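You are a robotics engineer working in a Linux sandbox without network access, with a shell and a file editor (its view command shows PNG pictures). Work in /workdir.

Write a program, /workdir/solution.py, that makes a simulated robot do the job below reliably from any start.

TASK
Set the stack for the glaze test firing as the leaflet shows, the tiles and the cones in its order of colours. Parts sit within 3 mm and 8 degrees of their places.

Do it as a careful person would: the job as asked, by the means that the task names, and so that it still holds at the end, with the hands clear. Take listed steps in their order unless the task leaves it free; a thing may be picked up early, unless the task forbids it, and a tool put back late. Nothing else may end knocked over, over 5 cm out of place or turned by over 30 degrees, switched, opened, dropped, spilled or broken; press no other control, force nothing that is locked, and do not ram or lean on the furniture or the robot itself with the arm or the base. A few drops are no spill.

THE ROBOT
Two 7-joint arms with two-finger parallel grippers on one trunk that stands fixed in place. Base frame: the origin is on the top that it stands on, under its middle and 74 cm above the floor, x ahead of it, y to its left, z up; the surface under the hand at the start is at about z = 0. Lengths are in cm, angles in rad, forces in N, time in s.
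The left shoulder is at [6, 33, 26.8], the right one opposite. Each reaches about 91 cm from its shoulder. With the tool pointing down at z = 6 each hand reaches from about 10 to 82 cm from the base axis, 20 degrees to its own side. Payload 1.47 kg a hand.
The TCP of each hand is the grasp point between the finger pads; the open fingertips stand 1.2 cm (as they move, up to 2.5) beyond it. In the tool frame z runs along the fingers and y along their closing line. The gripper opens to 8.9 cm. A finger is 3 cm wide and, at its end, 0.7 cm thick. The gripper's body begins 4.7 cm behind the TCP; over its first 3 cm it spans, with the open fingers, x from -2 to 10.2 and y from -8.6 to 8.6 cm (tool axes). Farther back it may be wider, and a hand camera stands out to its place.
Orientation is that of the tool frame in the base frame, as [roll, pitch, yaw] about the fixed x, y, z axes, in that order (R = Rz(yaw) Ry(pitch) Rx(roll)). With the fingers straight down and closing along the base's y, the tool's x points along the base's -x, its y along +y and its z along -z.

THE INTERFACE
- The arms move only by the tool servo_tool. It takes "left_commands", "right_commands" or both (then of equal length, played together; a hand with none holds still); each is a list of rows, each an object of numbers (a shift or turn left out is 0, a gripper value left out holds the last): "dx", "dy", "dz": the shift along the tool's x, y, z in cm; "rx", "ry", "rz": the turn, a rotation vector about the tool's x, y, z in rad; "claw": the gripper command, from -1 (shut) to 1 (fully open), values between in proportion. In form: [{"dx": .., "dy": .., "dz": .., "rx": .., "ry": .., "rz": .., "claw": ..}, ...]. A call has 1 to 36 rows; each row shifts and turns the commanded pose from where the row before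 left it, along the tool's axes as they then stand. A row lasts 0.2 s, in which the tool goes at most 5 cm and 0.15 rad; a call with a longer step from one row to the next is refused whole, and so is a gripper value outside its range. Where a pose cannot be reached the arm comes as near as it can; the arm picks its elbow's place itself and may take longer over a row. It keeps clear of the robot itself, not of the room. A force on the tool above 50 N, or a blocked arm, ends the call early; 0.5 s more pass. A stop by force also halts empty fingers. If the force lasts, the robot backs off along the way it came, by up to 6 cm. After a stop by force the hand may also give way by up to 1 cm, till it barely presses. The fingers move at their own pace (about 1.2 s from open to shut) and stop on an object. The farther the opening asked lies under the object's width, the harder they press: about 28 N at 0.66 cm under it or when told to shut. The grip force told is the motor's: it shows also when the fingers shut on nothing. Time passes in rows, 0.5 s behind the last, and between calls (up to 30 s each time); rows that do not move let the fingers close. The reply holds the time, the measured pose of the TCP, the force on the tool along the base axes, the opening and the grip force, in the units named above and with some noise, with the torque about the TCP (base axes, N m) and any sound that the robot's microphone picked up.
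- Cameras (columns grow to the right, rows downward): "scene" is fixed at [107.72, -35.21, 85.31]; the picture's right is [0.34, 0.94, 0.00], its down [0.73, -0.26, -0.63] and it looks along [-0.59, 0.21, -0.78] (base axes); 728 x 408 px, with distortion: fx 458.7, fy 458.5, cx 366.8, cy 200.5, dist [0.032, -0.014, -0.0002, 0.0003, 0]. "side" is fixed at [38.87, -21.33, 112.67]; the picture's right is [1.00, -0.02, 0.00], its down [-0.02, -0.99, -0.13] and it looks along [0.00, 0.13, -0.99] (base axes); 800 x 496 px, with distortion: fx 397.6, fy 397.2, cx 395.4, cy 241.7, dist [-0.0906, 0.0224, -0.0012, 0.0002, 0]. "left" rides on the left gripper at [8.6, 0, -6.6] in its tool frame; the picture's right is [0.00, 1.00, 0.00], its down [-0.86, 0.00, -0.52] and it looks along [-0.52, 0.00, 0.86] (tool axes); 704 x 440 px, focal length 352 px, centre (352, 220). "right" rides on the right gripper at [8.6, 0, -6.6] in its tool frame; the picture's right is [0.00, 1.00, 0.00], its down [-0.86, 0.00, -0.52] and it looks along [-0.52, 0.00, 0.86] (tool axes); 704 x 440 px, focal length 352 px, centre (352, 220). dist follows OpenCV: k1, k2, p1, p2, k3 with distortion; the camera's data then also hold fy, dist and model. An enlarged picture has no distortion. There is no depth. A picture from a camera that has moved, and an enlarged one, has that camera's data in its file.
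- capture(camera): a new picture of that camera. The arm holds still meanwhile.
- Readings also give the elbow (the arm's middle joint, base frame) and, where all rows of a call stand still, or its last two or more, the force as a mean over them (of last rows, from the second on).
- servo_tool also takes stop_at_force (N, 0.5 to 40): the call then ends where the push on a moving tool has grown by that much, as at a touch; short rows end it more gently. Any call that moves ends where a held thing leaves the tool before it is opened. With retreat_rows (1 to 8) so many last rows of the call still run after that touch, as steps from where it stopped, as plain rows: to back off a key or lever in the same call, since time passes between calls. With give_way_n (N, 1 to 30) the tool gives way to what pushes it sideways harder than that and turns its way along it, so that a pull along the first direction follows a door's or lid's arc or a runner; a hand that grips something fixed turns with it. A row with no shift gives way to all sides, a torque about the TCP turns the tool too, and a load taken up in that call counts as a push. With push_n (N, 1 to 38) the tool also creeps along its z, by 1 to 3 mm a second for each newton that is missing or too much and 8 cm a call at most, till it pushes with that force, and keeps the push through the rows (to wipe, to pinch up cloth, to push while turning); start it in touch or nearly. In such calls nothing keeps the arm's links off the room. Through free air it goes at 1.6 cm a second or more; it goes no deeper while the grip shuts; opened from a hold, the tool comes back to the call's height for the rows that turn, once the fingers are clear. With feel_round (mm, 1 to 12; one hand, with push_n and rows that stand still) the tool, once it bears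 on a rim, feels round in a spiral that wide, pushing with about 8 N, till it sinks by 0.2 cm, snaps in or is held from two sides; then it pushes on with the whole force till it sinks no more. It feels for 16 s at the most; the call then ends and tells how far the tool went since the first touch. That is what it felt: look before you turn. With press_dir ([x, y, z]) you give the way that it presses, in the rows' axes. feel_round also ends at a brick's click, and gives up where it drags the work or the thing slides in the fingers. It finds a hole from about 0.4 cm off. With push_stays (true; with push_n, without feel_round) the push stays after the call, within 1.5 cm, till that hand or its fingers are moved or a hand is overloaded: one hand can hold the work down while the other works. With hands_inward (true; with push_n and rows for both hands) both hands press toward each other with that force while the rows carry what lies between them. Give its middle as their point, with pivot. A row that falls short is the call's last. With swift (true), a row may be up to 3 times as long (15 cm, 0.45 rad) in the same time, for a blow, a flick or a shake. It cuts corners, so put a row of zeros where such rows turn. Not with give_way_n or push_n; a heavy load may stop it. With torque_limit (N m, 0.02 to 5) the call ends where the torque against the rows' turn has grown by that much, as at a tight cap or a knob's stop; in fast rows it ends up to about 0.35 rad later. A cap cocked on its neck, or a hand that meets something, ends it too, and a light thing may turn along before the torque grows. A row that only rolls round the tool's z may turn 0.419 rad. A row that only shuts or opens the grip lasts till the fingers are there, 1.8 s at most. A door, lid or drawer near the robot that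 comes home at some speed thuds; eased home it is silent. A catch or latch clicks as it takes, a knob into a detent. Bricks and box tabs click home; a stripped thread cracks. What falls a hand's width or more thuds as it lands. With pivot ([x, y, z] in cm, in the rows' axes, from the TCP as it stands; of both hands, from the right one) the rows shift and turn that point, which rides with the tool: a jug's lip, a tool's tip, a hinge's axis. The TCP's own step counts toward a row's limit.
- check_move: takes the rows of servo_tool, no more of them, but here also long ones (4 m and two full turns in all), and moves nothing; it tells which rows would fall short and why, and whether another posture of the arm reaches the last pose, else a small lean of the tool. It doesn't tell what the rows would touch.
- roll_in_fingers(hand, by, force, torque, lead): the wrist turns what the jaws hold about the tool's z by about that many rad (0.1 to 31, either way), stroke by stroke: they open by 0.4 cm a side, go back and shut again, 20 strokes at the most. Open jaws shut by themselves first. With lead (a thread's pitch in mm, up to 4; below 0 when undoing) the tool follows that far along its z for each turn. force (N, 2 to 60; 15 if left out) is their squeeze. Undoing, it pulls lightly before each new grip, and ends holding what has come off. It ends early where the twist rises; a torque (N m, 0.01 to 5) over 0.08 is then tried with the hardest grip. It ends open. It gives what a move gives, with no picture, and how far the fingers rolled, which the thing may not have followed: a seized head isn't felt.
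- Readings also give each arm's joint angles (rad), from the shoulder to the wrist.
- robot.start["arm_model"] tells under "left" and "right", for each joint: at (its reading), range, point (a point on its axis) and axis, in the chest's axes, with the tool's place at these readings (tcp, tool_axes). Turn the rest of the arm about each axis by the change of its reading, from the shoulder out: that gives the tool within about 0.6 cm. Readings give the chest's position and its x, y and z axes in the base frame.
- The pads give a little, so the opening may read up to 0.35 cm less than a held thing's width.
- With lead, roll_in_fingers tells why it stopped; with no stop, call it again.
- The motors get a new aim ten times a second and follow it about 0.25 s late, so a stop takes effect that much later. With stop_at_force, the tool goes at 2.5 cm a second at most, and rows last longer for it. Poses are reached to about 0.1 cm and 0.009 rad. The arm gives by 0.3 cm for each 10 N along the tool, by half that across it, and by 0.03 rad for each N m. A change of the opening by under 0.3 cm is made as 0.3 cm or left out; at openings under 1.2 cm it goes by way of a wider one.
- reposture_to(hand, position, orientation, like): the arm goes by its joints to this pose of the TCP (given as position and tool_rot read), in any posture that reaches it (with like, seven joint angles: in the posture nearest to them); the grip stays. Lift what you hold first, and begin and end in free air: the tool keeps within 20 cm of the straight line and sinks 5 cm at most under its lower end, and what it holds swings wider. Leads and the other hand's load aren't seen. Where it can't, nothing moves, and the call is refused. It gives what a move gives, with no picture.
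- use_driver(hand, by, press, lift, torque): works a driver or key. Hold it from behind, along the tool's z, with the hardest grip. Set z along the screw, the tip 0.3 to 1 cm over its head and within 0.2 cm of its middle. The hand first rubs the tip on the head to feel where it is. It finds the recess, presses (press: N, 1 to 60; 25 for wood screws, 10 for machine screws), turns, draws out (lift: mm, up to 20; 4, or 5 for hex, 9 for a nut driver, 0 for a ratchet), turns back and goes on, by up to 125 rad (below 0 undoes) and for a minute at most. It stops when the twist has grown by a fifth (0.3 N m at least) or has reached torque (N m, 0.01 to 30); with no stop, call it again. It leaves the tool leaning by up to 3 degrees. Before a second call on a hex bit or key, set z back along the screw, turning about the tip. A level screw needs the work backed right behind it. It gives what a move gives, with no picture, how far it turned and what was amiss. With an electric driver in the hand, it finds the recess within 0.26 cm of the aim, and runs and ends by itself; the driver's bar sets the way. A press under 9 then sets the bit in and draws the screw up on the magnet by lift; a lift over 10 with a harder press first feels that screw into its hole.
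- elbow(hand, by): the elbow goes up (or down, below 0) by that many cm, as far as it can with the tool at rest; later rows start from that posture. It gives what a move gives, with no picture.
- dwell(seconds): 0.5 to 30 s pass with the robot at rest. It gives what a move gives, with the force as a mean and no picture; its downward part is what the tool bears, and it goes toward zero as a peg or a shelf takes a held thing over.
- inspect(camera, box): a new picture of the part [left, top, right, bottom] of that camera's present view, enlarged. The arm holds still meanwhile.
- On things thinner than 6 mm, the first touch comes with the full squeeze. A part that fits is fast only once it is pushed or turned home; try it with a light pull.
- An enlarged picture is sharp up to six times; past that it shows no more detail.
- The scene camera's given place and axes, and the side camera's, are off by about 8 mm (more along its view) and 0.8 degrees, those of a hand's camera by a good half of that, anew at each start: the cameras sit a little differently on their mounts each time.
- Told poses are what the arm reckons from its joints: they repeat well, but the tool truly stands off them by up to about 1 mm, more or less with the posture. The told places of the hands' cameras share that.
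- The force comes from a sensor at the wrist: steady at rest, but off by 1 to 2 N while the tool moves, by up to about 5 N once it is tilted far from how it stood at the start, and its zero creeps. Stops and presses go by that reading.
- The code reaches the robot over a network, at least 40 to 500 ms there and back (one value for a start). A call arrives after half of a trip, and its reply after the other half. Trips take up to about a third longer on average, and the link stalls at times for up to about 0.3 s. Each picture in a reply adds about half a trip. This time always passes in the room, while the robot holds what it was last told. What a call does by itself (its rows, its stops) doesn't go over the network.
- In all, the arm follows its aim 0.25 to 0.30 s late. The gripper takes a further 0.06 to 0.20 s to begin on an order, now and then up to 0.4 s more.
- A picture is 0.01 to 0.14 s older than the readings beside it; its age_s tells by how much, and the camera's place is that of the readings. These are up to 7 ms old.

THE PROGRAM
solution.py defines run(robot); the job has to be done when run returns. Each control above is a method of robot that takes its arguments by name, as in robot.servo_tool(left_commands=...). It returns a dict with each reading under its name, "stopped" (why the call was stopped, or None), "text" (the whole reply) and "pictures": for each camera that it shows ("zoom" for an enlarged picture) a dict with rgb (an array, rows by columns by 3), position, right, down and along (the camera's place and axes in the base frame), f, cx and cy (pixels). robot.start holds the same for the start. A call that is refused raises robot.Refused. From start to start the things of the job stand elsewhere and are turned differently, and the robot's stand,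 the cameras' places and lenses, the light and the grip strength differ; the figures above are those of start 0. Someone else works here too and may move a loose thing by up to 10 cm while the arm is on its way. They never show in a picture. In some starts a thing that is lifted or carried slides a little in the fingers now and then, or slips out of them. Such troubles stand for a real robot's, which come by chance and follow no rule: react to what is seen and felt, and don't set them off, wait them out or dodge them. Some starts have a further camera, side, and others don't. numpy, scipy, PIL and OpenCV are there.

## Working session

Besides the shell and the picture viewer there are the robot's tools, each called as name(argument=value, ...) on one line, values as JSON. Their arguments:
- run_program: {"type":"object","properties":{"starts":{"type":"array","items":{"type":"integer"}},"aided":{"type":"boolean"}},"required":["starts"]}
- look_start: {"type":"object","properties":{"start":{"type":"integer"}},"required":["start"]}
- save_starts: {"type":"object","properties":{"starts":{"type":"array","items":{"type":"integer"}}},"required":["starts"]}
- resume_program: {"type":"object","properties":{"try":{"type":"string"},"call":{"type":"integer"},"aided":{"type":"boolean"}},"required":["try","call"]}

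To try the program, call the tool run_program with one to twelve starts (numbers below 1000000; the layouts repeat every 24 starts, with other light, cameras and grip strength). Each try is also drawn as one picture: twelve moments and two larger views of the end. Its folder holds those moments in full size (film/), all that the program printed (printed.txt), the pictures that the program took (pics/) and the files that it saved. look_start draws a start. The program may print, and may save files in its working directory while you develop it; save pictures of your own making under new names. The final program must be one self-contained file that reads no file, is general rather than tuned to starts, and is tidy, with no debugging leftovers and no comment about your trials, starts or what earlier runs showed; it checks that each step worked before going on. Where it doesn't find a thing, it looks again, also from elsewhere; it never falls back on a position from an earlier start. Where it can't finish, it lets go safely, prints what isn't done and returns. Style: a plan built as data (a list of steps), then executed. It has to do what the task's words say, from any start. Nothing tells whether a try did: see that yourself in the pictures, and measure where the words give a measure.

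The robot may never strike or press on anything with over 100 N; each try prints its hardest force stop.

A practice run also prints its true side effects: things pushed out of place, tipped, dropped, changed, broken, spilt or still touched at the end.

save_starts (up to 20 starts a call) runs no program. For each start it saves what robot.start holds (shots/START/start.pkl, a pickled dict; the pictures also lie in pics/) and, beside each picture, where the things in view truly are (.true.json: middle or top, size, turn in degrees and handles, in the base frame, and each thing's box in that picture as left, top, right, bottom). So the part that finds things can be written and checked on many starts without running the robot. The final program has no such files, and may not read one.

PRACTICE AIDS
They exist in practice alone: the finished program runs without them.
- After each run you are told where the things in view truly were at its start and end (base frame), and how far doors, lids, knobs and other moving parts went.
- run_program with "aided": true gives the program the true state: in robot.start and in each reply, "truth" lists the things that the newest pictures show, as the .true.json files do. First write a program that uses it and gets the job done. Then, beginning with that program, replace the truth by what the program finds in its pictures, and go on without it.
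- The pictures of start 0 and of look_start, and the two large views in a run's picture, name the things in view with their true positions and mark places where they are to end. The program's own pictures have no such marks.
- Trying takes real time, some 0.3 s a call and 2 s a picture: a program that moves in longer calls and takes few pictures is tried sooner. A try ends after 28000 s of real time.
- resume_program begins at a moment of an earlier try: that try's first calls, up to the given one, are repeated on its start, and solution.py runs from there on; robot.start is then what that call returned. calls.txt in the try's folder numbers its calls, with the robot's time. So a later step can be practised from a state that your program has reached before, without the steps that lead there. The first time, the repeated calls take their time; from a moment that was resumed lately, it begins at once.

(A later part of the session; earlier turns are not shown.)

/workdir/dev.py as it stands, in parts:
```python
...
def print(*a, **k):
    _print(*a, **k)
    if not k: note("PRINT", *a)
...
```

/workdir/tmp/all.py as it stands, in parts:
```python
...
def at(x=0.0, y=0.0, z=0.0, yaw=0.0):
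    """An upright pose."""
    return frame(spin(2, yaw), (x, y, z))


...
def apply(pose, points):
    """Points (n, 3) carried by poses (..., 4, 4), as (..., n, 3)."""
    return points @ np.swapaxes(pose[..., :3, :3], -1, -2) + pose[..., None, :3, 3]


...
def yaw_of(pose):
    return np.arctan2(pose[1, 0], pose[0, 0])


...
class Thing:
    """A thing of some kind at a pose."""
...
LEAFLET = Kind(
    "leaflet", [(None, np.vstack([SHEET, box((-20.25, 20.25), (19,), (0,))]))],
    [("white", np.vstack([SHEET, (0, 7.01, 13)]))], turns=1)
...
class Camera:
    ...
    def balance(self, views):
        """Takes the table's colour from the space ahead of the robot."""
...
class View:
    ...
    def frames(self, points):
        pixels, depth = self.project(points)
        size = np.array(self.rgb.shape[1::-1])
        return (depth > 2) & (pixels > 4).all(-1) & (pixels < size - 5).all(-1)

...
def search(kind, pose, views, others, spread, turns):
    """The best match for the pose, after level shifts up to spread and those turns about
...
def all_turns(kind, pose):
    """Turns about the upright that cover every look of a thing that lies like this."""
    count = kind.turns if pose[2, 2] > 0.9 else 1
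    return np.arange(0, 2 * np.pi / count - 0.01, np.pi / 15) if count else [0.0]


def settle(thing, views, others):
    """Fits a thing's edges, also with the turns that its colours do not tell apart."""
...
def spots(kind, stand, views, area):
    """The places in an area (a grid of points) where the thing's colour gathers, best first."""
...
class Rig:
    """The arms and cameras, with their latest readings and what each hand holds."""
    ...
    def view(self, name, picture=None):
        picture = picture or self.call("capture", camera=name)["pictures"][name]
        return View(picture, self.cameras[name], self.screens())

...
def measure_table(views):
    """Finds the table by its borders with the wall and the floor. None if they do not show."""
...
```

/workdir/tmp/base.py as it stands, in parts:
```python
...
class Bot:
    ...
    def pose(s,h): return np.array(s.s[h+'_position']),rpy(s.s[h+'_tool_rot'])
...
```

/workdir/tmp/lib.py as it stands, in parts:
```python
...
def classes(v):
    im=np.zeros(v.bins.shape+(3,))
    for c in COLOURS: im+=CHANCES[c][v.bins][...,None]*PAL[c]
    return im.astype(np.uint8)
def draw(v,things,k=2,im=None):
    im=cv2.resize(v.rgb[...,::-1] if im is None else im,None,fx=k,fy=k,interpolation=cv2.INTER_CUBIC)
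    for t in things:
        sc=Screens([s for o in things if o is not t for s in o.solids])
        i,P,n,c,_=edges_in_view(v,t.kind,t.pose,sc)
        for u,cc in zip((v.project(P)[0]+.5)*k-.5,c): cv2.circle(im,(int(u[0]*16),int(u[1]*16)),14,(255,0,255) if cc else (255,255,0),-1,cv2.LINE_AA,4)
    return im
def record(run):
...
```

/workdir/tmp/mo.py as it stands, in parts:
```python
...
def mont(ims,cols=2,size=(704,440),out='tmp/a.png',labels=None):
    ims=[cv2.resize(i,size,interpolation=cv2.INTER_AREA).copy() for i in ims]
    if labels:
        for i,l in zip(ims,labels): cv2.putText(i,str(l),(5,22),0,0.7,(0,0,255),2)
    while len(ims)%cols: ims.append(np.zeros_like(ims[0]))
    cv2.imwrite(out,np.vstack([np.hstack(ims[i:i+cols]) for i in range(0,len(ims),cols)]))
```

```bash
cd /workdir && cat src/70_bench.py src/99_run.py build.py dev.py tmp/lib.py
```

```text
# ------------------------------------------------------------------- what is on the table

LEAFLET_HEIGHT, PART_HEIGHT = 27.0, 7.0
LOOSE_KINDS = [TOP_SHELF, SETTER, PLAQUE, CUP, *TILES.values(), PROP, EXTENSION, *CONES.values()]
MOUNT_SPREAD = (0.45, 0.45, 0.45, 0.008, 0.008, 0.008)
ARM_SPREAD = (0.07, 0.07, 0.07, 0.002, 0.002, 0.002)


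class Bench:
    """What is known of the table and its things, and the arms' moves among them."""

    def __init__(self, rig):
        self.rig, self.table, self.things = rig, None, []
        self.floor = LEAFLET_HEIGHT         # the hands stay above all that is not found yet
        self.rests = {}
        self.random = np.random.default_rng(0)
        self.first_views = {name: rig.view(name, rig.robot.start["pictures"][name])
                            for name in rig.cameras}

    def of_kind(self, kind):
        return [thing for thing in self.things if thing.kind is kind]

    def others(self, *things):
        return [thing for thing in self.things if thing not in things]

    def space(self, hand, width, load, things, other_rests=False):
        """An arm's space among these things, with the other arm as it stands or at its rest."""
        name = HANDS[hand == "left"]
        other = self.rig.arms[name]
        q = self.rests[name] if other_rests else self.rig.posture(name)
        solids = [*MAST, BEHIND, *other.column, *(s for thing in things for s in thing.solids)]
        solids += wall_solids(self.table.edge) if self.table else []
        spheres = other.spheres(q[None])[0][0], other.radii + 1.5
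        return Space(self.rig.arms[hand], solids, spheres, width, load, self.floor)

    def space_now(self, hand):
        return self.space(hand, self.rig.width(hand), self.rig.loads[hand], self.things)

    def travel(self, hand, goal):
        """Takes an arm to a posture by clear moves."""
        direct = True
        for _ in range(5):
            space = self.space_now(hand)
            route = space.route(self.rig.posture(hand), goal, self.random, direct)
            if route is None:
                raise Trouble(f"no clear way for the {hand} arm")
            for n, posture in enumerate(route):
                if n and not space.passable(self.rig.posture(hand)[None], posture[None])[0]:
                    break
                try:
                    stopped = self.rig.swing(hand, posture)
                except Trouble:
                    direct = False
                    break
                if stopped:
                    raise Trouble(f"the {hand} arm was stopped: {stopped}")
            else:
                return
        raise Trouble(f"the {hand} arm does not get there")

    def viewpoints(self, hand, points, needs, distances, yaw):
        """Postures for a look at the points, with how much of their needs each would meet."""
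        arm, space, draw = self.rig.arms[hand], self.space_now(hand), self.random.uniform
        count = 70
        yaws = draw(-np.pi, np.pi, count) if yaw is None else yaw + draw(-0.4, 0.4, count)
        eyes = frame(pointing(yaws, draw(-0.6, 0.3, count), draw(-0.3, 0.3, count))) @ HAND_CAMERA
        aims = points[self.random.choice(len(points), count, p=needs / needs.sum())]
        middle = np.average(points, 0, needs)
        aims = middle + (aims - middle) * draw(0, 1, (count, 1)) * (np.ptp(points) > 0)
        eyes[:, :3, 3] = aims - draw(*distances, (count, 1)) * (eyes[:, :3, :3] @ (0, -0.15, 1))
        tools = eyes @ inverse(HAND_CAMERA)
        tools = tools[space.hand_room(tools) > TRAVEL_ROOM + 0.5]
        index, q = arm.postures(tools, 16)
        good = arm.room_in_joints(q) > 0.25
        index, q = index[good], q[good]
        good = space.arm_room(q) > 3 if len(q) else []
        index, q = index[good], q[good]
        times = travel_time(q, self.rig.posture(hand))
        things = Screens([solid for thing in self.things for solid in thing.solids])
        for n in np.unique(index):
            best = np.where(index == n, times, np.inf).argmin()
            view = copy.copy(self.first_views[hand])
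            view.told, view.screens = tools[n] @ HAND_CAMERA, self.rig.screens(hand, q[best])
            met = shown(view, points, things) @ needs
            yield met / (1 + 0.04 * times[best]), hand, q[best]

    def look_over(self, points, needs, distances, hands=HANDS, yaw=None):
        """Goes to where a hand camera shows the points best; returns its view, or None."""
        options = [option for hand in hands if not self.rig.loads[hand]
                   for option in self.viewpoints(hand, points, needs, distances, yaw)]
        for met, hand, posture in sorted(options, key=lambda option: -option[0])[:3]:
            if met > 0:
                try:
                    self.travel(hand, posture)
                    return self.rig.view(hand)
                except Trouble as trouble:
                    print(f"Choosing another viewpoint: {trouble}.")
        return None

    def look_at(self, things, distances, hands=HANDS, yaw=None):
        points = np.vstack([apply(thing.pose, thing.kind.corners) + (0, 0, 0.3) for thing in things])
        points = points[::len(points) // 200 + 1]
        return self.look_over(points, np.ones(len(points)), distances, hands, yaw)

    def find_table(self):
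        """Finds the wall in the first pictures; if need be the wrists turn to look around."""
        for view in self.first_views.values():
            view.camera.balance([view])
        views = [view for view in self.first_views.values() if view.camera.table is not None]
        for hand in HANDS * 3:
            self.table = measure_table(views)
            if self.table:
                return views
            turned = self.rig.posture(hand)
            turned[6] -= 1.5 * np.sign(self.rig.robot.start[f"{hand}_joint angles"][6]
                                       * self.rig.arms[hand].sign[6])
            if not self.rig.swing(hand, turned) and self.rig.cameras[hand].table is not None:
                views.append(self.rig.view(hand))
        raise Trouble("the table's back edge is not seen")

    def cover(self, views, times, distances, most):
        """Adds views until the table's reachable part has been seen that many times."""
        points = self.table.area(3).reshape(-1, 3) + (0, 0, 2)
        reach = np.min([length(points - arm.shoulder) for arm in self.rig.arms.values()], 0)
        weights = (reach < 98) / (1 + (length(points - (35, 0, 0)) / 60) ** 6)
        things = Screens([solid for thing in self.of_kind(LEAFLET) for solid in thing.solids])
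        for _ in range(most):
            count = sum((shown(view, points, things) for view in views), np.zeros(len(points)))
            needs = weights * (count < times) * 0.4 ** count
            note("cover", len(views), round(needs.sum() / weights.sum(), 3))  #D
            if needs.sum() < 0.04 * weights.sum():
                break
            view = self.look_over(points, needs, distances)
            views += [view] if view else []

    def add(self, kind, views):
        """Finds as many things of a kind as are still missing. Returns whether all are there."""
        missing = kind.count - len(self.of_kind(kind))
        if missing:
            area = self.table.area(0.5 if kind.radius < 10 else 1.5)
            found = find(kind, [kind.stands], views, self.things, area, missing)
            note("add", kind.name, [(*t.pose[:2, 3].round(2), round(np.degrees(yaw_of(t.pose)), 1), round(t.score, 2)) for t in found])  #D
            self.things += found
        return len(self.of_kind(kind)) == kind.count

    def add_all(self, kinds, views):
        """Finds the things, with further views from elsewhere for as long as some are missing."""
        for _ in range(4):
            missing = [kind.name for kind in kinds if not self.add(kind, views)]
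            if not missing:
                return
            closer = []
            self.cover(closer, 1, (30, 45), 6)
            views += closer
        raise Trouble(f"not found: {', '.join(missing)}")

    def calibrate(self, views):
        """Learns how each hand camera sits on its mount, from all round the marked shelf."""
        shelf, close = self.of_kind(BOTTOM_SHELF)[0], []
        for hand in HANDS:
            self.rest(HANDS[hand == "left"])
            for yaw in np.arange(4) * np.pi / 2:
                view = self.look_at([shelf], (22, 32), [hand], yaw)
                close += [view] if view else []
        views += close
        freedoms = {self.rig.cameras[hand]: freedom(MOUNT_SPREAD) for hand in HANDS}
        freedoms[shelf] = on_table(shelf, 3, 0.3, 0)
        fit([shelf], views, self.things, freedoms, (1.5, 1.2, 0.8, 0.5))
        freedoms.update({view: freedom(ARM_SPREAD) for view in views})
        support = fit([shelf], views, self.things, freedoms, (0.4, 0.3, 0.15, 0.15))[shelf]
        note("calibrated", len(close), support, [(c.pose[:3, 3].round(2), rotation_vector(c.pose[:3, :3]).round(4)) for c in self.rig.cameras.values()], shelf.pose[:2, 3], np.degrees(yaw_of(shelf.pose)))  #D
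        if support.share < 0.4:
            raise Trouble("the marked shelf is not seen clearly")

    def choose_rests(self):
        """Finds for each arm a posture that keeps it out of the other's way."""
        stack = self.of_kind(BOTTOM_SHELF)[0].middle
        for hand, arm in self.rig.arms.items():
            draw, count = self.random.uniform, 150
            places = arm.shoulder + np.c_[draw(-35, 35, (count, 2)), draw(5, 25, count)]
            q = arm.postures(frame(pointing(draw(-np.pi, np.pi, count), draw(0, 0.8, count)), places), 12)[1]
            q = q[arm.room_in_joints(q) > 0.3]
            space = self.space_now(hand)
            space.spheres = np.array([(0, 0, -100.0)]), np.zeros(1)
            q = q[(space.arm_room(q) > 4) & (space.room(q) > TRAVEL_ROOM + 0.5)]
            centres = arm.spheres(q)[0]
            merit = (length((centres - stack)[..., :2]).min(1).clip(max=38)
                     + (centres[..., 1] * np.sign(arm.shoulder[1])).min(1).clip(max=25)
                     - 2 * travel_time(q, self.rig.posture(hand)))
            self.rests[hand] = q[merit.argmax()] if len(q) else self.rig.posture(hand)

    def rest(self, hand):
        if np.abs(self.rig.posture(hand) - self.rests[hand]).max() > 0.3:
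            self.travel(hand, self.rests[hand])

    def survey(self):
        """Finds the wall, the leaflet and all parts, and calibrates the hand cameras."""
        views = self.find_table()
        scene = [view for view in views if view is self.first_views["scene"]]
        views = [view for view in views if view not in scene]
        self.cover(views, 2, (42, 60), 8)
        for hand in HANDS:
            self.rig.cameras[hand].balance([v for v in views if v.camera is self.rig.cameras[hand]])
        self.table = measure_table(views + scene) or self.table
        self.add_all([LEAFLET, BOTTOM_SHELF], views)
        self.floor = PART_HEIGHT
        self.choose_rests()
        self.calibrate(views)
        settle(self.of_kind(LEAFLET)[0], views, self.things)
        self.add_all(LOOSE_KINDS, views)
        for kind in (RACK, CONE_STAND):
            self.add(kind, views)
        self.things.append(Thing(SHELF_REST, self.of_kind(TOP_SHELF)[0].pose @ inverse(TOP_SHELF.stands)))
        self.floor = 0.0


def shown(view, points, things):
    """Which points a view shows from near and steeply enough."""
    eye = view.eye[:3, 3]
    far = length(points - eye)
    return view.sees(points, things) & (far < 75) & (eye[2] - points[:, 2] > 0.55 * far)


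def run(robot):
    bench = Bench(Rig(robot))
    bench.survey()
import glob,sys
s=''.join(open(f).read() for f in sorted(glob.glob('/workdir/src/*.py')))
if 'final' in sys.argv: s=''.join(l for l in s.splitlines(True) if not l.rstrip().endswith('#D'))
else: s+=open('/workdir/dev.py').read()
open('/workdir/solution.py','w').write(s); compile(s,'solution.py','exec'); print(len(s.splitlines()),'lines')


import pickle as _pickle, time as _time, traceback as _tb
_log = open("log.txt", "w", buffering=1)
_now = {"n": 0, "t": 0}
np.set_printoptions(precision=3, suppress=True, linewidth=200, legacy="1.25")
def note(*a): print(f"[{_now['n']} t{_now['t']:.0f} c{_time.process_time():.0f}]", *a, file=_log)
_print = print
def print(*a, **k):
    _print(*a, **k)
    if not k: note("PRINT", *a)
_run = run
def run(robot):
    rec = open("rec.pkl", "wb")
    def strip(r): return {k: ({n: {a: b for a, b in p.items() if a != "rgb"} for n, p in v.items()} if k == "pictures" else v) for k, v in r.items()}
    _pickle.dump(("start", {}, strip(robot.start)), rec)
    class Spy:
        Refused = robot.Refused; start = robot.start
        def __getattr__(self, name):
            def f(**k):
                try: r = getattr(robot, name)(**k)
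                except robot.Refused as e:
                    _pickle.dump((name, k, str(e)), rec); rec.flush(); note("REFUSED", name, e); raise
                _now["n"] += 1; _now["t"] = r.get("t", _now["t"]); _now["truth"] = r.get("truth", _now.get("truth"))
                _pickle.dump((name, k, strip(r)), rec); rec.flush()
                if r.get("stopped"): note("STOPPED", name, r["stopped"])
                return r
            return f
    t = _time.time()
    try: _run(Spy())
    except Exception:
        note(_tb.format_exc()); _print(_tb.format_exc()[-400:])
    _print(f"sim {_now['t']:.0f} real {_time.time() - t:.0f} cpu {_time.process_time():.0f} calls {_now['n']}")
import glob,pickle,time,sys,json
sys.path.insert(0,'/workdir/tmp')
from mo import mont
from tr import truth
exec(compile(''.join(open(f).read() for f in sorted(glob.glob('/workdir/src/*.py'))),'/workdir/tmp/all.py','exec'))
open('/workdir/tmp/all.py','w').write(''.join(open(f).read() for f in sorted(glob.glob('/workdir/src/*.py'))))
np.set_printoptions(precision=3,suppress=True,linewidth=170,legacy="1.25")
def note(*a): print(*a)
NAMES={'marked bottom shelf':BOTTOM_SHELF,'spigot prop':PROP,'prop extension':EXTENSION,'slotted tile setter':SETTER,'thin top shelf':TOP_SHELF,'cone plaque':PLAQUE}
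NAMES.update({f'{c} trial tile':k for c,k in TILES.items()});NAMES.update({f'{c} witness cone':k for c,k in CONES.items()})
def true_things(T):
    out=[]
    for t in T:
        k=NAMES[t['name']];c=t['centre']
        P=at(c[0],c[1],t['foot_top_z'][0],np.radians(t['yaw']))
        out.append(Thing(k,P))
    return out
def start(s): return pickle.load(open(f'/workdir/shots/{s}/start.pkl','rb'))
def screens_of(st):
    C=[];R=[];S=[]
    for h in HANDS:
        a=Arm(st,h);q=np.array(st[h+'_joint angles'])*a.sign;c,T=a.spheres(q[None]);C.append(c[0]);R.append(a.radii)
        S+=[s.moved(T[0]) for s in finger_solids(8.9)+HAND_SOLIDS[:2]]
    return Screens(S,np.vstack(C),np.concatenate(R))
PAL=dict(table=(60,110,60),white=(255,255,255),cream=(150,220,240),tan=(60,140,200),brown=(30,50,100),orange=(0,100,255),red=(0,0,200),green=(0,220,0),blue=(255,0,0),yellow=(0,240,240),pink=(200,100,255),grey=(128,128,128),teal=(160,160,0),black=(0,0,0))
def classes(v):
    im=np.zeros(v.bins.shape+(3,))
    for c in COLOURS: im+=CHANCES[c][v.bins][...,None]*PAL[c]
    return im.astype(np.uint8)
def draw(v,things,k=2,im=None):
    im=cv2.resize(v.rgb[...,::-1] if im is None else im,None,fx=k,fy=k,interpolation=cv2.INTER_CUBIC)
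    for t in things:
        sc=Screens([s for o in things if o is not t for s in o.solids])
        i,P,n,c,_=edges_in_view(v,t.kind,t.pose,sc)
        for u,cc in zip((v.project(P)[0]+.5)*k-.5,c): cv2.circle(im,(int(u[0]*16),int(u[1]*16)),14,(255,0,255) if cc else (255,255,0),-1,cv2.LINE_AA,4)
    return im
def record(run):
    out=[];n=0
    with open(f'/workdir/runs/{run}/rec.pkl','rb') as f:
        while True:
            try: name,k,r=pickle.load(f)
            except Exception: return out
            if name!='start' and not isinstance(r,str): n+=1
            out.append((n,name,k,r))
```

```bash
cd /workdir && ls runs/008_start5 runs/008_start5/pics | head -100; cat runs/008_start5/log.txt | head -60; cat runs/008_start21/log.txt | head -60; cat tmp/mo.py tmp/tr.py
```

```text
runs/008_start5:
calls.txt
film
film.png
log.txt
pics
printed.txt
rec.pkl
solution.py

runs/008_start5/pics:
000_left.json
000_left.png
000_right.json
000_right.png
000_scene.json
000_scene.png
000_side.json
000_side.png
003_right.json
003_right.png
006_right.json
006_right.png
008_left.json
008_left.png
011_right.json
011_right.png
013_left.json
013_left.png
016_left.json
016_left.png
018_right.json
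018_right.png
022_right.json
022_right.png
026_right.json
026_right.png
028_left.json
028_left.png
031_right.json
031_right.png
036_right.json
036_right.png
039_left.json
039_left.png
041_left.json
041_left.png
044_left.json
044_left.png
048_left.json
048_left.png
053_right.json
053_right.png
058_left.json
058_left.png
065_left.json
065_left.png
069_right.json
069_right.png
074_left.json
074_left.png
078_right.json
078_right.png
082_left.json
082_left.png
084_left.json
084_left.png
087_left.json
087_left.png
089_right.json
089_right.png
094_left.json
094_left.png
096_left.json
096_left.png
100_right.json
100_right.png
103_left.json
103_left.png
108_left.json
108_left.png
111_right.json
111_right.png
[0 t0 c2] table 1.0 [26.6 79.2] [14.1  5.8]
[0 t0 c2] cover 2 0.65
[3 t4 c2] cover 3 0.449
[5 t8 c3] cover 4 0.321
[7 t10 c3] cover 5 0.201
[9 t13 c3] cover 6 0.14
[11 t17 c3] cover 7 0.104
[13 t19 c4] cover 8 0.087
[15 t22 c4] cover 9 0.068
[18 t29 c6] table 0.0 [52.9 78.2] [81.7  8.8]
[18 t29 c6] add leaflet []
[18 t29 c7] add bottom shelf [(30.67, 1.19, -89.2, 1.13)]
[18 t29 c7] cover 0 1.0
[21 t36 c7] cover 1 0.543
[23 t39 c8] cover 2 0.375
[25 t43 c8] cover 3 0.199
[29 t52 c8] cover 4 0.133
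[31 t55 c8] cover 5 0.104
[33 t57 c9] add leaflet []
[33 t57 c9] cover 0 1.0
[35 t60 c10] cover 1 0.522
[38 t65 c10] cover 2 0.367
[42 t74 c11] cover 3 0.203
[46 t82 c12] cover 4 0.137
[51 t90 c12] cover 5 0.103
[54 t97 c14] add leaflet []
[54 t97 c14] cover 0 1.0
[58 t104 c14] cover 1 0.575
[61 t110 c15] cover 2 0.389
[64 t115 c16] cover 3 0.191
[66 t117 c16] cover 4 0.143
[68 t121 c16] cover 5 0.104
[70 t126 c17] add leaflet []
[70 t126 c17] cover 0 1.0
[74 t132 c18] cover 1 0.559
[76 t135 c18] cover 2 0.419
[79 t143 c18] cover 3 0.27
[81 t146 c18] cover 4 0.164
[85 t154 c19] cover 5 0.125
[88 t158 c19] Traceback (most recent call last):
  File "solution.py", line 1490, in run
    try: _run(Spy())
         ~~~~^^^^^^^
  File "solution.py", line 1460, in run
    bench.survey()
    ~~~~~~~~~~~~^^
  File "solution.py", line 1439, in survey
    self.add_all([LEAFLET, BOTTOM_SHELF], views)
    ~~~~~~~~~~~~^^^^^^^^^^^^^^^^^^^^^^^^^^^^^^^^
  File "solution.py", line 1389, in add_all
    raise Trouble(f"not found: {', '.join(missing)}")
<run_path>.Trouble: not found: leaflet

[0 t0 c2] table -29.0 [ 1.5 50.2] [  1.8 -13.2]
[2 t3 c3] table 78.0 [ 6.  65.8] [17.  19.8]
[4 t6 c3] table -90.0 [14.  37.2] [10.1  8.8]
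[4 t6 c3] cover 4 0.581
[6 t10 c3] cover 5 0.359
[7 t12 c3] STOPPED reposture_to stopped (left hand): the arm was blocked (forearm on something outside); the commanded pose is now the measured one
[7 t12 c3] PRINT Choosing another viewpoint: the left arm was stopped: stopped (left hand): the arm was blocked (forearm on something outside); the commanded pose is now the measured one.
[9 t15 c3] cover 6 0.233
[11 t20 c4] cover 7 0.171
[14 t24 c4] cover 8 0.13
[16 t29 c4] cover 9 0.111
[19 t34 c5] cover 10 0.094
[21 t40 c5] cover 11 0.076
[23 t42 c6] table 90.0 [42.1 47.2] [87.1 38.2]
[23 t42 c6] add leaflet []
[23 t42 c8] add bottom shelf [(40.25, 0.34, -0.1, 1.29)]
[23 t42 c8] cover 0 1.0
[25 t48 c8] cover 1 0.549
[27 t50 c8] cover 2 0.386
[29 t52 c8] cover 3 0.21
[33 t59 c9] cover 4 0.145
[36 t66 c9] cover 5 0.12
[40 t74 c11] add leaflet []
[40 t74 c11] cover 0 1.0
[43 t80 c11] cover 1 0.567
[46 t84 c12] cover 2 0.344
[49 t89 c12] cover 3 0.269
[55 t101 c13] cover 4 0.196
[57 t106 c13] cover 5 0.171
[59 t109 c14] add leaflet []
[59 t109 c14] cover 0 1.0
[62 t116 c15] cover 1 0.51
[67 t123 c15] cover 2 0.395
[70 t127 c16] cover 3 0.282
[72 t133 c16] cover 4 0.205
[74 t137 c16] cover 5 0.163
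[80 t150 c18] add leaflet []
[80 t150 c18] cover 0 1.0
[82 t154 c19] cover 1 0.585
[84 t158 c19] cover 2 0.34
[86 t161 c19] cover 3 0.224
[88 t163 c19] cover 4 0.158
[90 t167 c19] cover 5 0.128
[92 t170 c19] Traceback (most recent call last):
  File "solution.py", line 1490, in run
    try: _run(Spy())
         ~~~~^^^^^^^
  File "solution.py", line 1460, in run
    bench.survey()
    ~~~~~~~~~~~~^^
  File "solution.py", line 1439, in survey
    self.add_all([LEAFLET, BOTTOM_SHELF], views)
    ~~~~~~~~~~~~^^^^^^^^^^^^^^^^^^^^^^^^^^^^^^^^
  File "solution.py", line 1389, in add_all
    raise Trouble(f"not found: {', '.join(missing)}")
<run_path>.Trouble: not found: leaflet

import cv2,numpy as np
def mont(ims,cols=2,size=(704,440),out='tmp/a.png',labels=None):
    ims=[cv2.resize(i,size,interpolation=cv2.INTER_AREA).copy() for i in ims]
    if labels:
        for i,l in zip(ims,labels): cv2.putText(i,str(l),(5,22),0,0.7,(0,0,255),2)
    while len(ims)%cols: ims.append(np.zeros_like(ims[0]))
    cv2.imwrite(out,np.vstack([np.hstack(ims[i:i+cols]) for i in range(0,len(ims),cols)]))
import json,glob,pickle,numpy as np
def truth(s):
    out=[]
    for f in sorted(glob.glob(f'shots/{s}/pics/000_*.true.json')):
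        for t in json.load(open(f))['things']:
            if not any(o['name']==t['name'] and o['centre']==t['centre'] for o in out): out.append(t)
    return out
if __name__=='__main__':
  for s in range(24):
    d=pickle.load(open(f'shots/{s}/start.pkl','rb'))
    print('==',s,'L',d['left_position'],d['left_tool_rot'],'R',d['right_position'],d['right_tool_rot'],'sh',d['arm_model']['left']['point'][0],d['chest position'],'scene',d['pictures']['scene']['position'],'side',d['pictures']['side']['position'])
    T=truth(s)
    print('   ',' | '.join(f"{''.join(w[:3] for w in t['name'].split()[:2])} {t['centre'][0]:.0f},{t['centre'][1]:.0f},{t['yaw']:.0f}" for t in sorted(T,key=lambda t:t['name'])))
  S={}
  for s in range(24):
    for t in truth(s): S.setdefault(t['name'],set()).add((tuple(t['size']),tuple(t['foot_top_z']),t['tilt'],tuple(k for k in t if k not in('box',))))
  for k,v in S.items(): print(k,[(a[:3]) for a in v])
```

```bash
cd /workdir && cat shots/5/pics/*scene.true.json | head -120; head -30 runs/008_start5/calls.txt
```

```text
{"time_s": 0.0, "things": [{"name": "marked bottom shelf", "centre": [31.1, 0.7, 0.8], "size": [22.0, 18.0, 1.6], "yaw": -89.0, "tilt": 0, "foot_top_z": [0.0, 1.6], "box": [308, 173, 395, 242]}, {"name": "spigot prop", "centre": [11.8, 23.0, 3.0], "size": [3.0, 3.0, 5.9], "yaw": 37.0, "tilt": 0, "foot_top_z": [0.0, 5.9], "box": [443, 240, 459, 266]}, {"name": "prop extension", "centre": [5.8, -7.7, 1.4], "size": [3.0, 3.0, 2.8], "yaw": -150.0, "tilt": 0, "foot_top_z": [0.0, 2.8], "box": [432, 165, 444, 180]}, {"name": "spigot prop", "centre": [36.1, 42.8, 3.0], "size": [3.0, 3.0, 5.9], "yaw": -74.0, "tilt": 0, "foot_top_z": [0.0, 5.9], "box": [350, 330, 366, 359]}, {"name": "prop extension", "centre": [25.6, 30.5, 1.4], "size": [3.0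, 3.0, 2.8], "yaw": -38.0, "tilt": 0, "foot_top_z": [0.0, 2.8], "box": [390, 281, 404, 301]}, {"name": "spigot prop", "centre": [20.9, 40.8, 3.0], "size": [3.0, 3.0, 5.9], "yaw": -154.0, "tilt": 0, "foot_top_z": [0.0, 5.9], "box": [424, 310, 442, 338]}, {"name": "prop extension", "centre": [61.6, 26.1, 1.4], "size": [3.0, 3.0, 2.8], "yaw": 149.0, "tilt": 0, "foot_top_z": [0.0, 2.8], "box": [213, 289, 230, 308]}, {"name": "slotted tile setter", "centre": [30.5, 18.7, 1.0], "size": [15.0, 3.4, 2.0], "yaw": 167.0, "tilt": 0, "foot_top_z": [0.0, 2.0], "box": [330, 246, 398, 265]}, {"name": "blue trial tile", "centre": [43.4, 26.1, 3.6], "size": [3.6, 0.8, 6.0], "yaw": -95.0, "tilt": 0, "foot_top_z": [0.6, 6.6], "box": [306, 263, 312, 292]}, {"name": "green trial tile", "centre": [42.9, 20.3, 3.6], "size": [3.6, 0.8, 6.0], "yaw": -95.0, "tilt": 0, "foot_top_z": [0.6, 6.6], "box": [306, 244, 311, 271]}, {"name": "red trial tile", "centre": [44.0, 31.9, 3.6], "size": [3.6, 0.8, 6.0], "yaw": -95.0, "tilt": 0, "foot_top_z": [0.6, 6.6], "box": [306, 285, 312, 315]}, {"name": "thin top shelf", "centre": [39.1, -29.0, 3.3], "size": [20.5, 16.0, 0.9], "yaw": -88.0, "tilt": 0, "foot_top_z": [2.8, 3.7], "box": [273, 113, 339, 161]}, {"name": "cone plaque", "centre": [22.2, -20.4, 0.8], "size": [10.5, 3.6, 1.6], "yaw": 101.0, "tilt": 0, "foot_top_z": [0.0, 1.6], "box": [356, 140, 382, 167]}, {"name": "yellow witness cone", "centre": [15.4, -13.8, 3.0], "size": [1.8, 1.6, 6.0], "yaw": 115.0, "tilt": 0, "foot_top_z": [0.0, 6.0], "box": [394, 149, 400, 170]}, {"name": "pink witness cone", "centre": [43.6, -15.8, 3.0], "size": [1.8, 1.6, 6.0], "yaw": 150.0, "tilt": 0, "foot_top_z": [0.0, 6.0], "box": [288, 155, 296, 176]}, {"name": "grey witness cone", "centre": [20.9, -48.6, 3.0], "size":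 [1.8, 1.6, 6.0], "yaw": 52.0, "tilt": 0, "foot_top_z": [0.0, 6.0], "box": [353, 88, 359, 106]}]}1 1.9 s reposture_to
2 4.0 s reposture_to
3 4.1 s capture
4 7.6 s reposture_to
5 7.8 s capture
6 10.2 s reposture_to
7 10.4 s capture
8 13.3 s reposture_to
9 13.5 s capture
10 17.0 s reposture_to
11 17.1 s capture
12 19.2 s reposture_to
13 19.4 s capture
14 21.7 s reposture_to
15 21.9 s capture
16 26.5 s reposture_to
17 29.0 s reposture_to
18 29.2 s capture
19 34.4 s reposture_to
20 36.1 s reposture_to
21 36.2 s capture
22 38.8 s reposture_to
23 39.0 s capture
24 43.1 s reposture_to
25 43.3 s capture
26 46.7 s reposture_to
27 49.1 s reposture_to
28 51.7 s reposture_to
29 51.9 s capture
30 54.7 s reposture_to
```

```bash
cd /workdir && cat >> tmp/lib.py <<'EOF'

class FakeRobot:
    class Refused(Exception): pass
    def __init__(s,st): s.start=st
def load_run(run,upto=None):
    """rig and list of (call, name, View) of a run"""
    rec=record(run); st=dict(rec[0][3])
    files=sorted(glob.glob(f'/workdir/runs/{run}/pics/*.png'))
    for n in st['pictures']: st['pictures'][n]['rgb']=cv2.imread(f'/workdir/runs/{run}/pics/000_{n}.png')[...,::-1].copy()
    files=[f for f in files if not f.split('/')[-1].startswith('000')]
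    rig=Rig(FakeRobot(st)); out=[(0,n,rig.view(n,st['pictures'][n])) for n in rig.cameras]
    for n,name,k,r in rec[1:]:
        if isinstance(r,str): continue
        if upto is not None and n>upto: break
        rig.readings.update(r)
        for cam,p in r.get('pictures',{}).items():
            f=files.pop(0); p['rgb']=cv2.imread(f)[...,::-1].copy()
            out.append((n,k['camera'],rig.view(k['camera'],p)))
    for name,c in rig.cameras.items(): c.balance([v for _,m,v in out if m==name])
    return rig,out
EOF
sed -i "s/'cone plaque':PLAQUE}/'cone plaque':PLAQUE,'trial cup':CUP}/" tmp/lib.py
cat > tmp/t10.py <<'EOF'
from lib import *
rig,vs=load_run(sys.argv[1])
mont([v.rgb[...,::-1] for _,_,v in vs[:12]],3,(600,375),labels=[f'{n}{m}' for n,m,_ in vs])
EOF
python tmp/t10.py 008_start5
```

```text
(no output)
```

View /workdir/tmp/a.png

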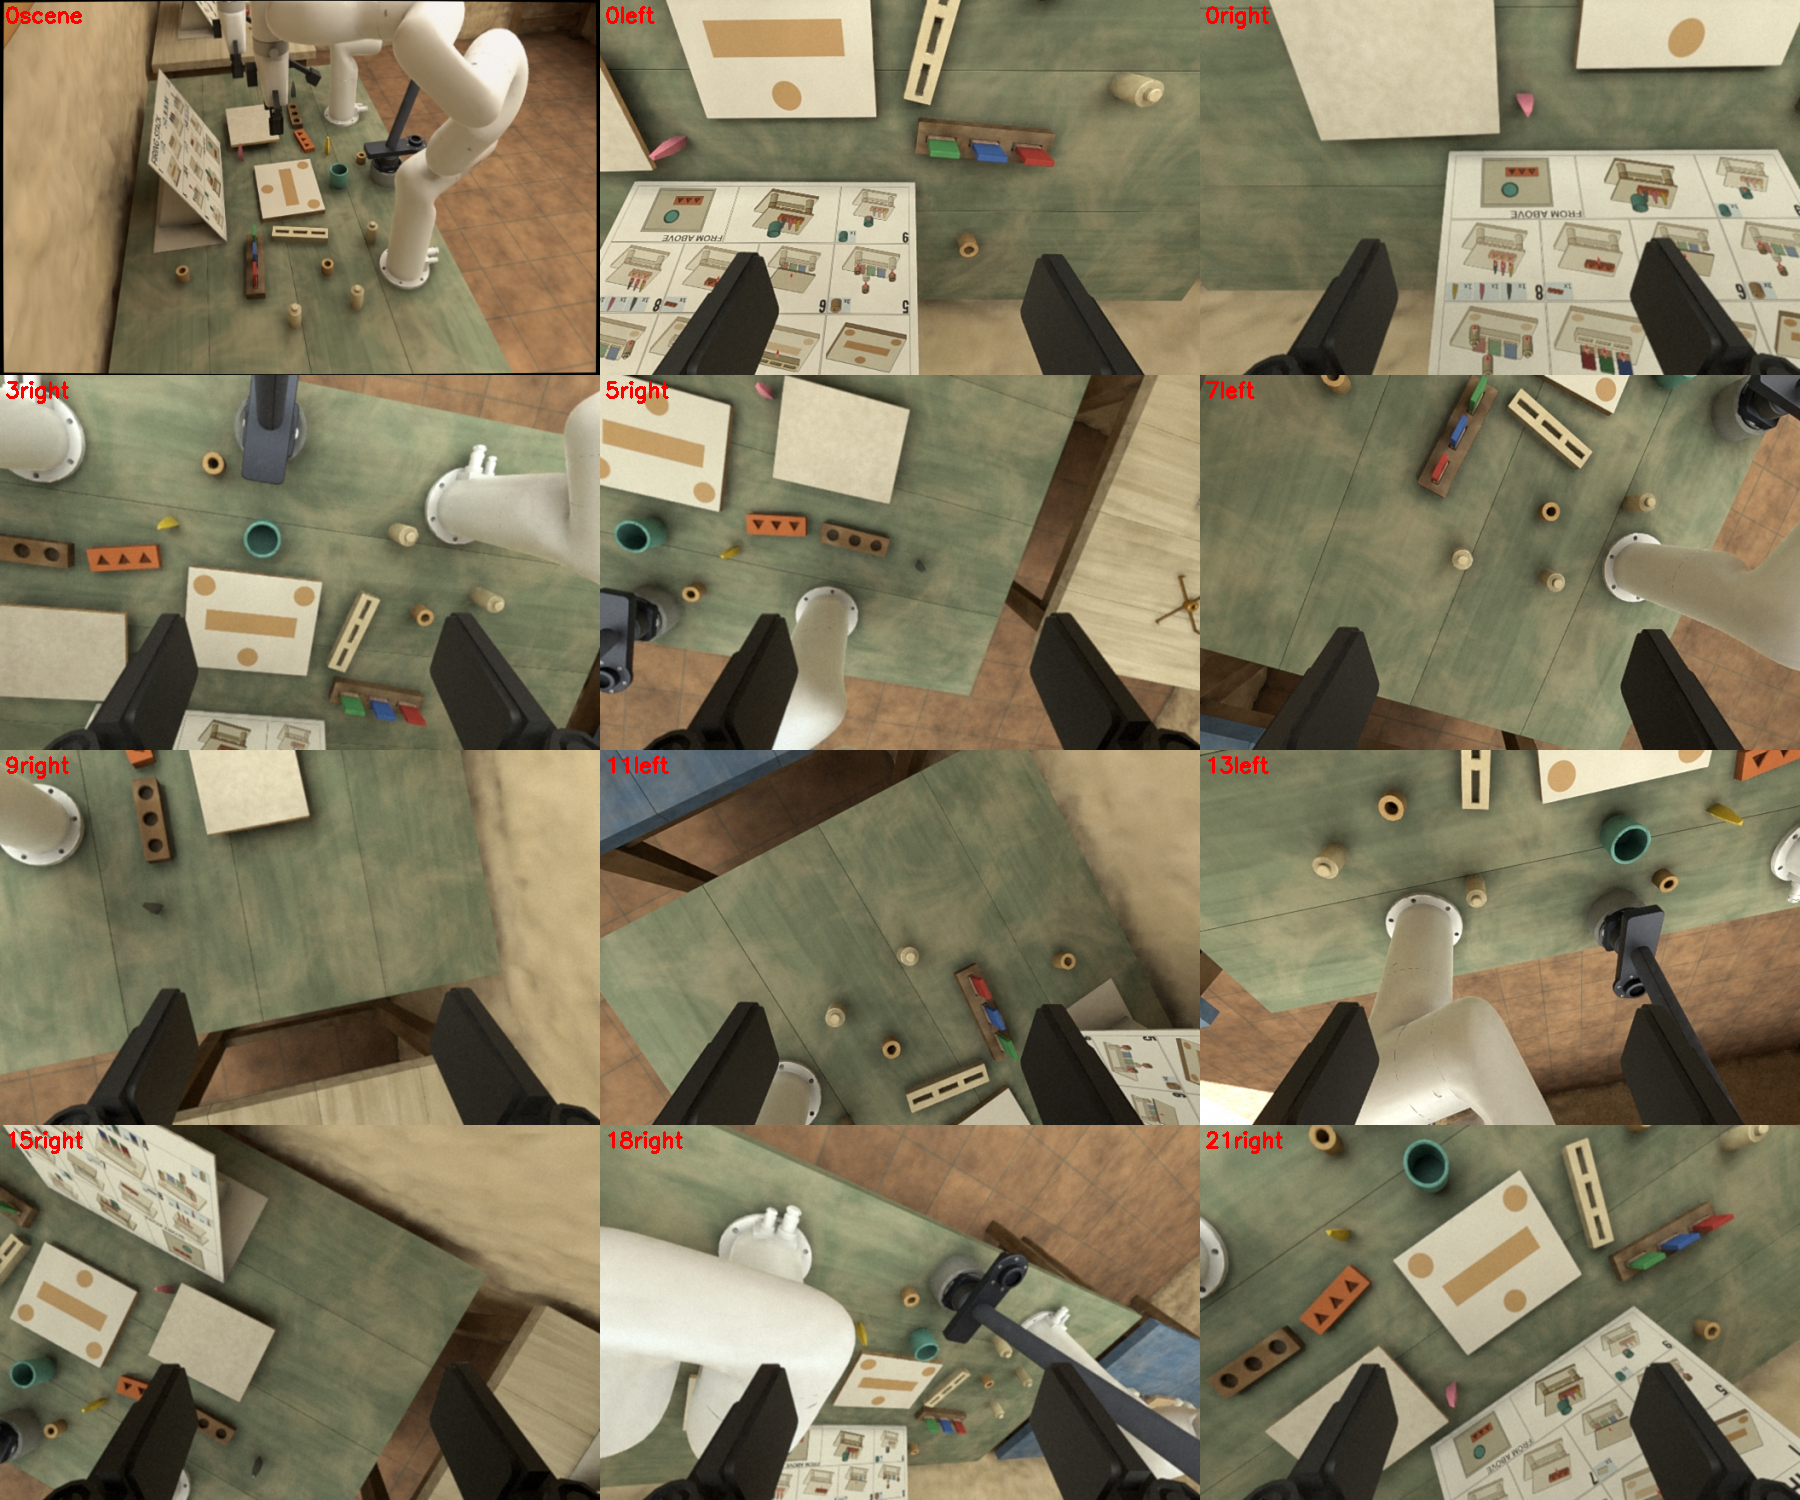

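```bash
cd /workdir && cat > tmp/t11.py <<'EOF'
from lib import *
rig,vs=load_run(sys.argv[1])
views=[v for _,m,v in vs if m!='scene']
tb=measure_table([v for _,m,v in vs][:11])
area=tb.area(1.5)
print(spots(LEAFLET,at(),views[:10],area)[:8])
for place in spots(LEAFLET,at(),views[:10],area)[:4]:
    sc,th=search(LEAFLET,at(*place),views[:10],[],0.6*LEAFLET.radius,all_turns(LEAFLET,at()))
    print(place,sc,th.pose[:3,3],np.degrees(yaw_of(th.pose)))
th=Thing(LEAFLET,at(52,-6,0,-np.pi/2))
sc,th=search(LEAFLET,th.pose,views[:10],[],6,np.arange(-2,3)*0.1)
print(sc,th.pose[:3,3],np.degrees(yaw_of(th.pose)))
print(settle(th,views,[]),th.pose[:3,3],np.degrees(yaw_of(th.pose)))
ims=[draw(v,[th],1) for v in views if v.frames(apply(th.pose,LEAFLET.corners)).sum()>2][:6]
mont(ims+[classes(v) for v in views[:3]],3,(640,400))
EOF
python tmp/t11.py 008_start5
```

```text
table 0.0 [53.  78.2] [81.9  8.8]
[[ 57.    -14.502   0.   ]]
[ 57.    -14.502   0.   ] 0.6341935978581208 [48.415 -3.464  0.   ] -88.00000000000003
0.5772647753523129 [48. -2.  0.] -90.0
Support(share=0.17451197715516203, count=2673) [47.93  -2.046  0.027] -89.6804798813228
```

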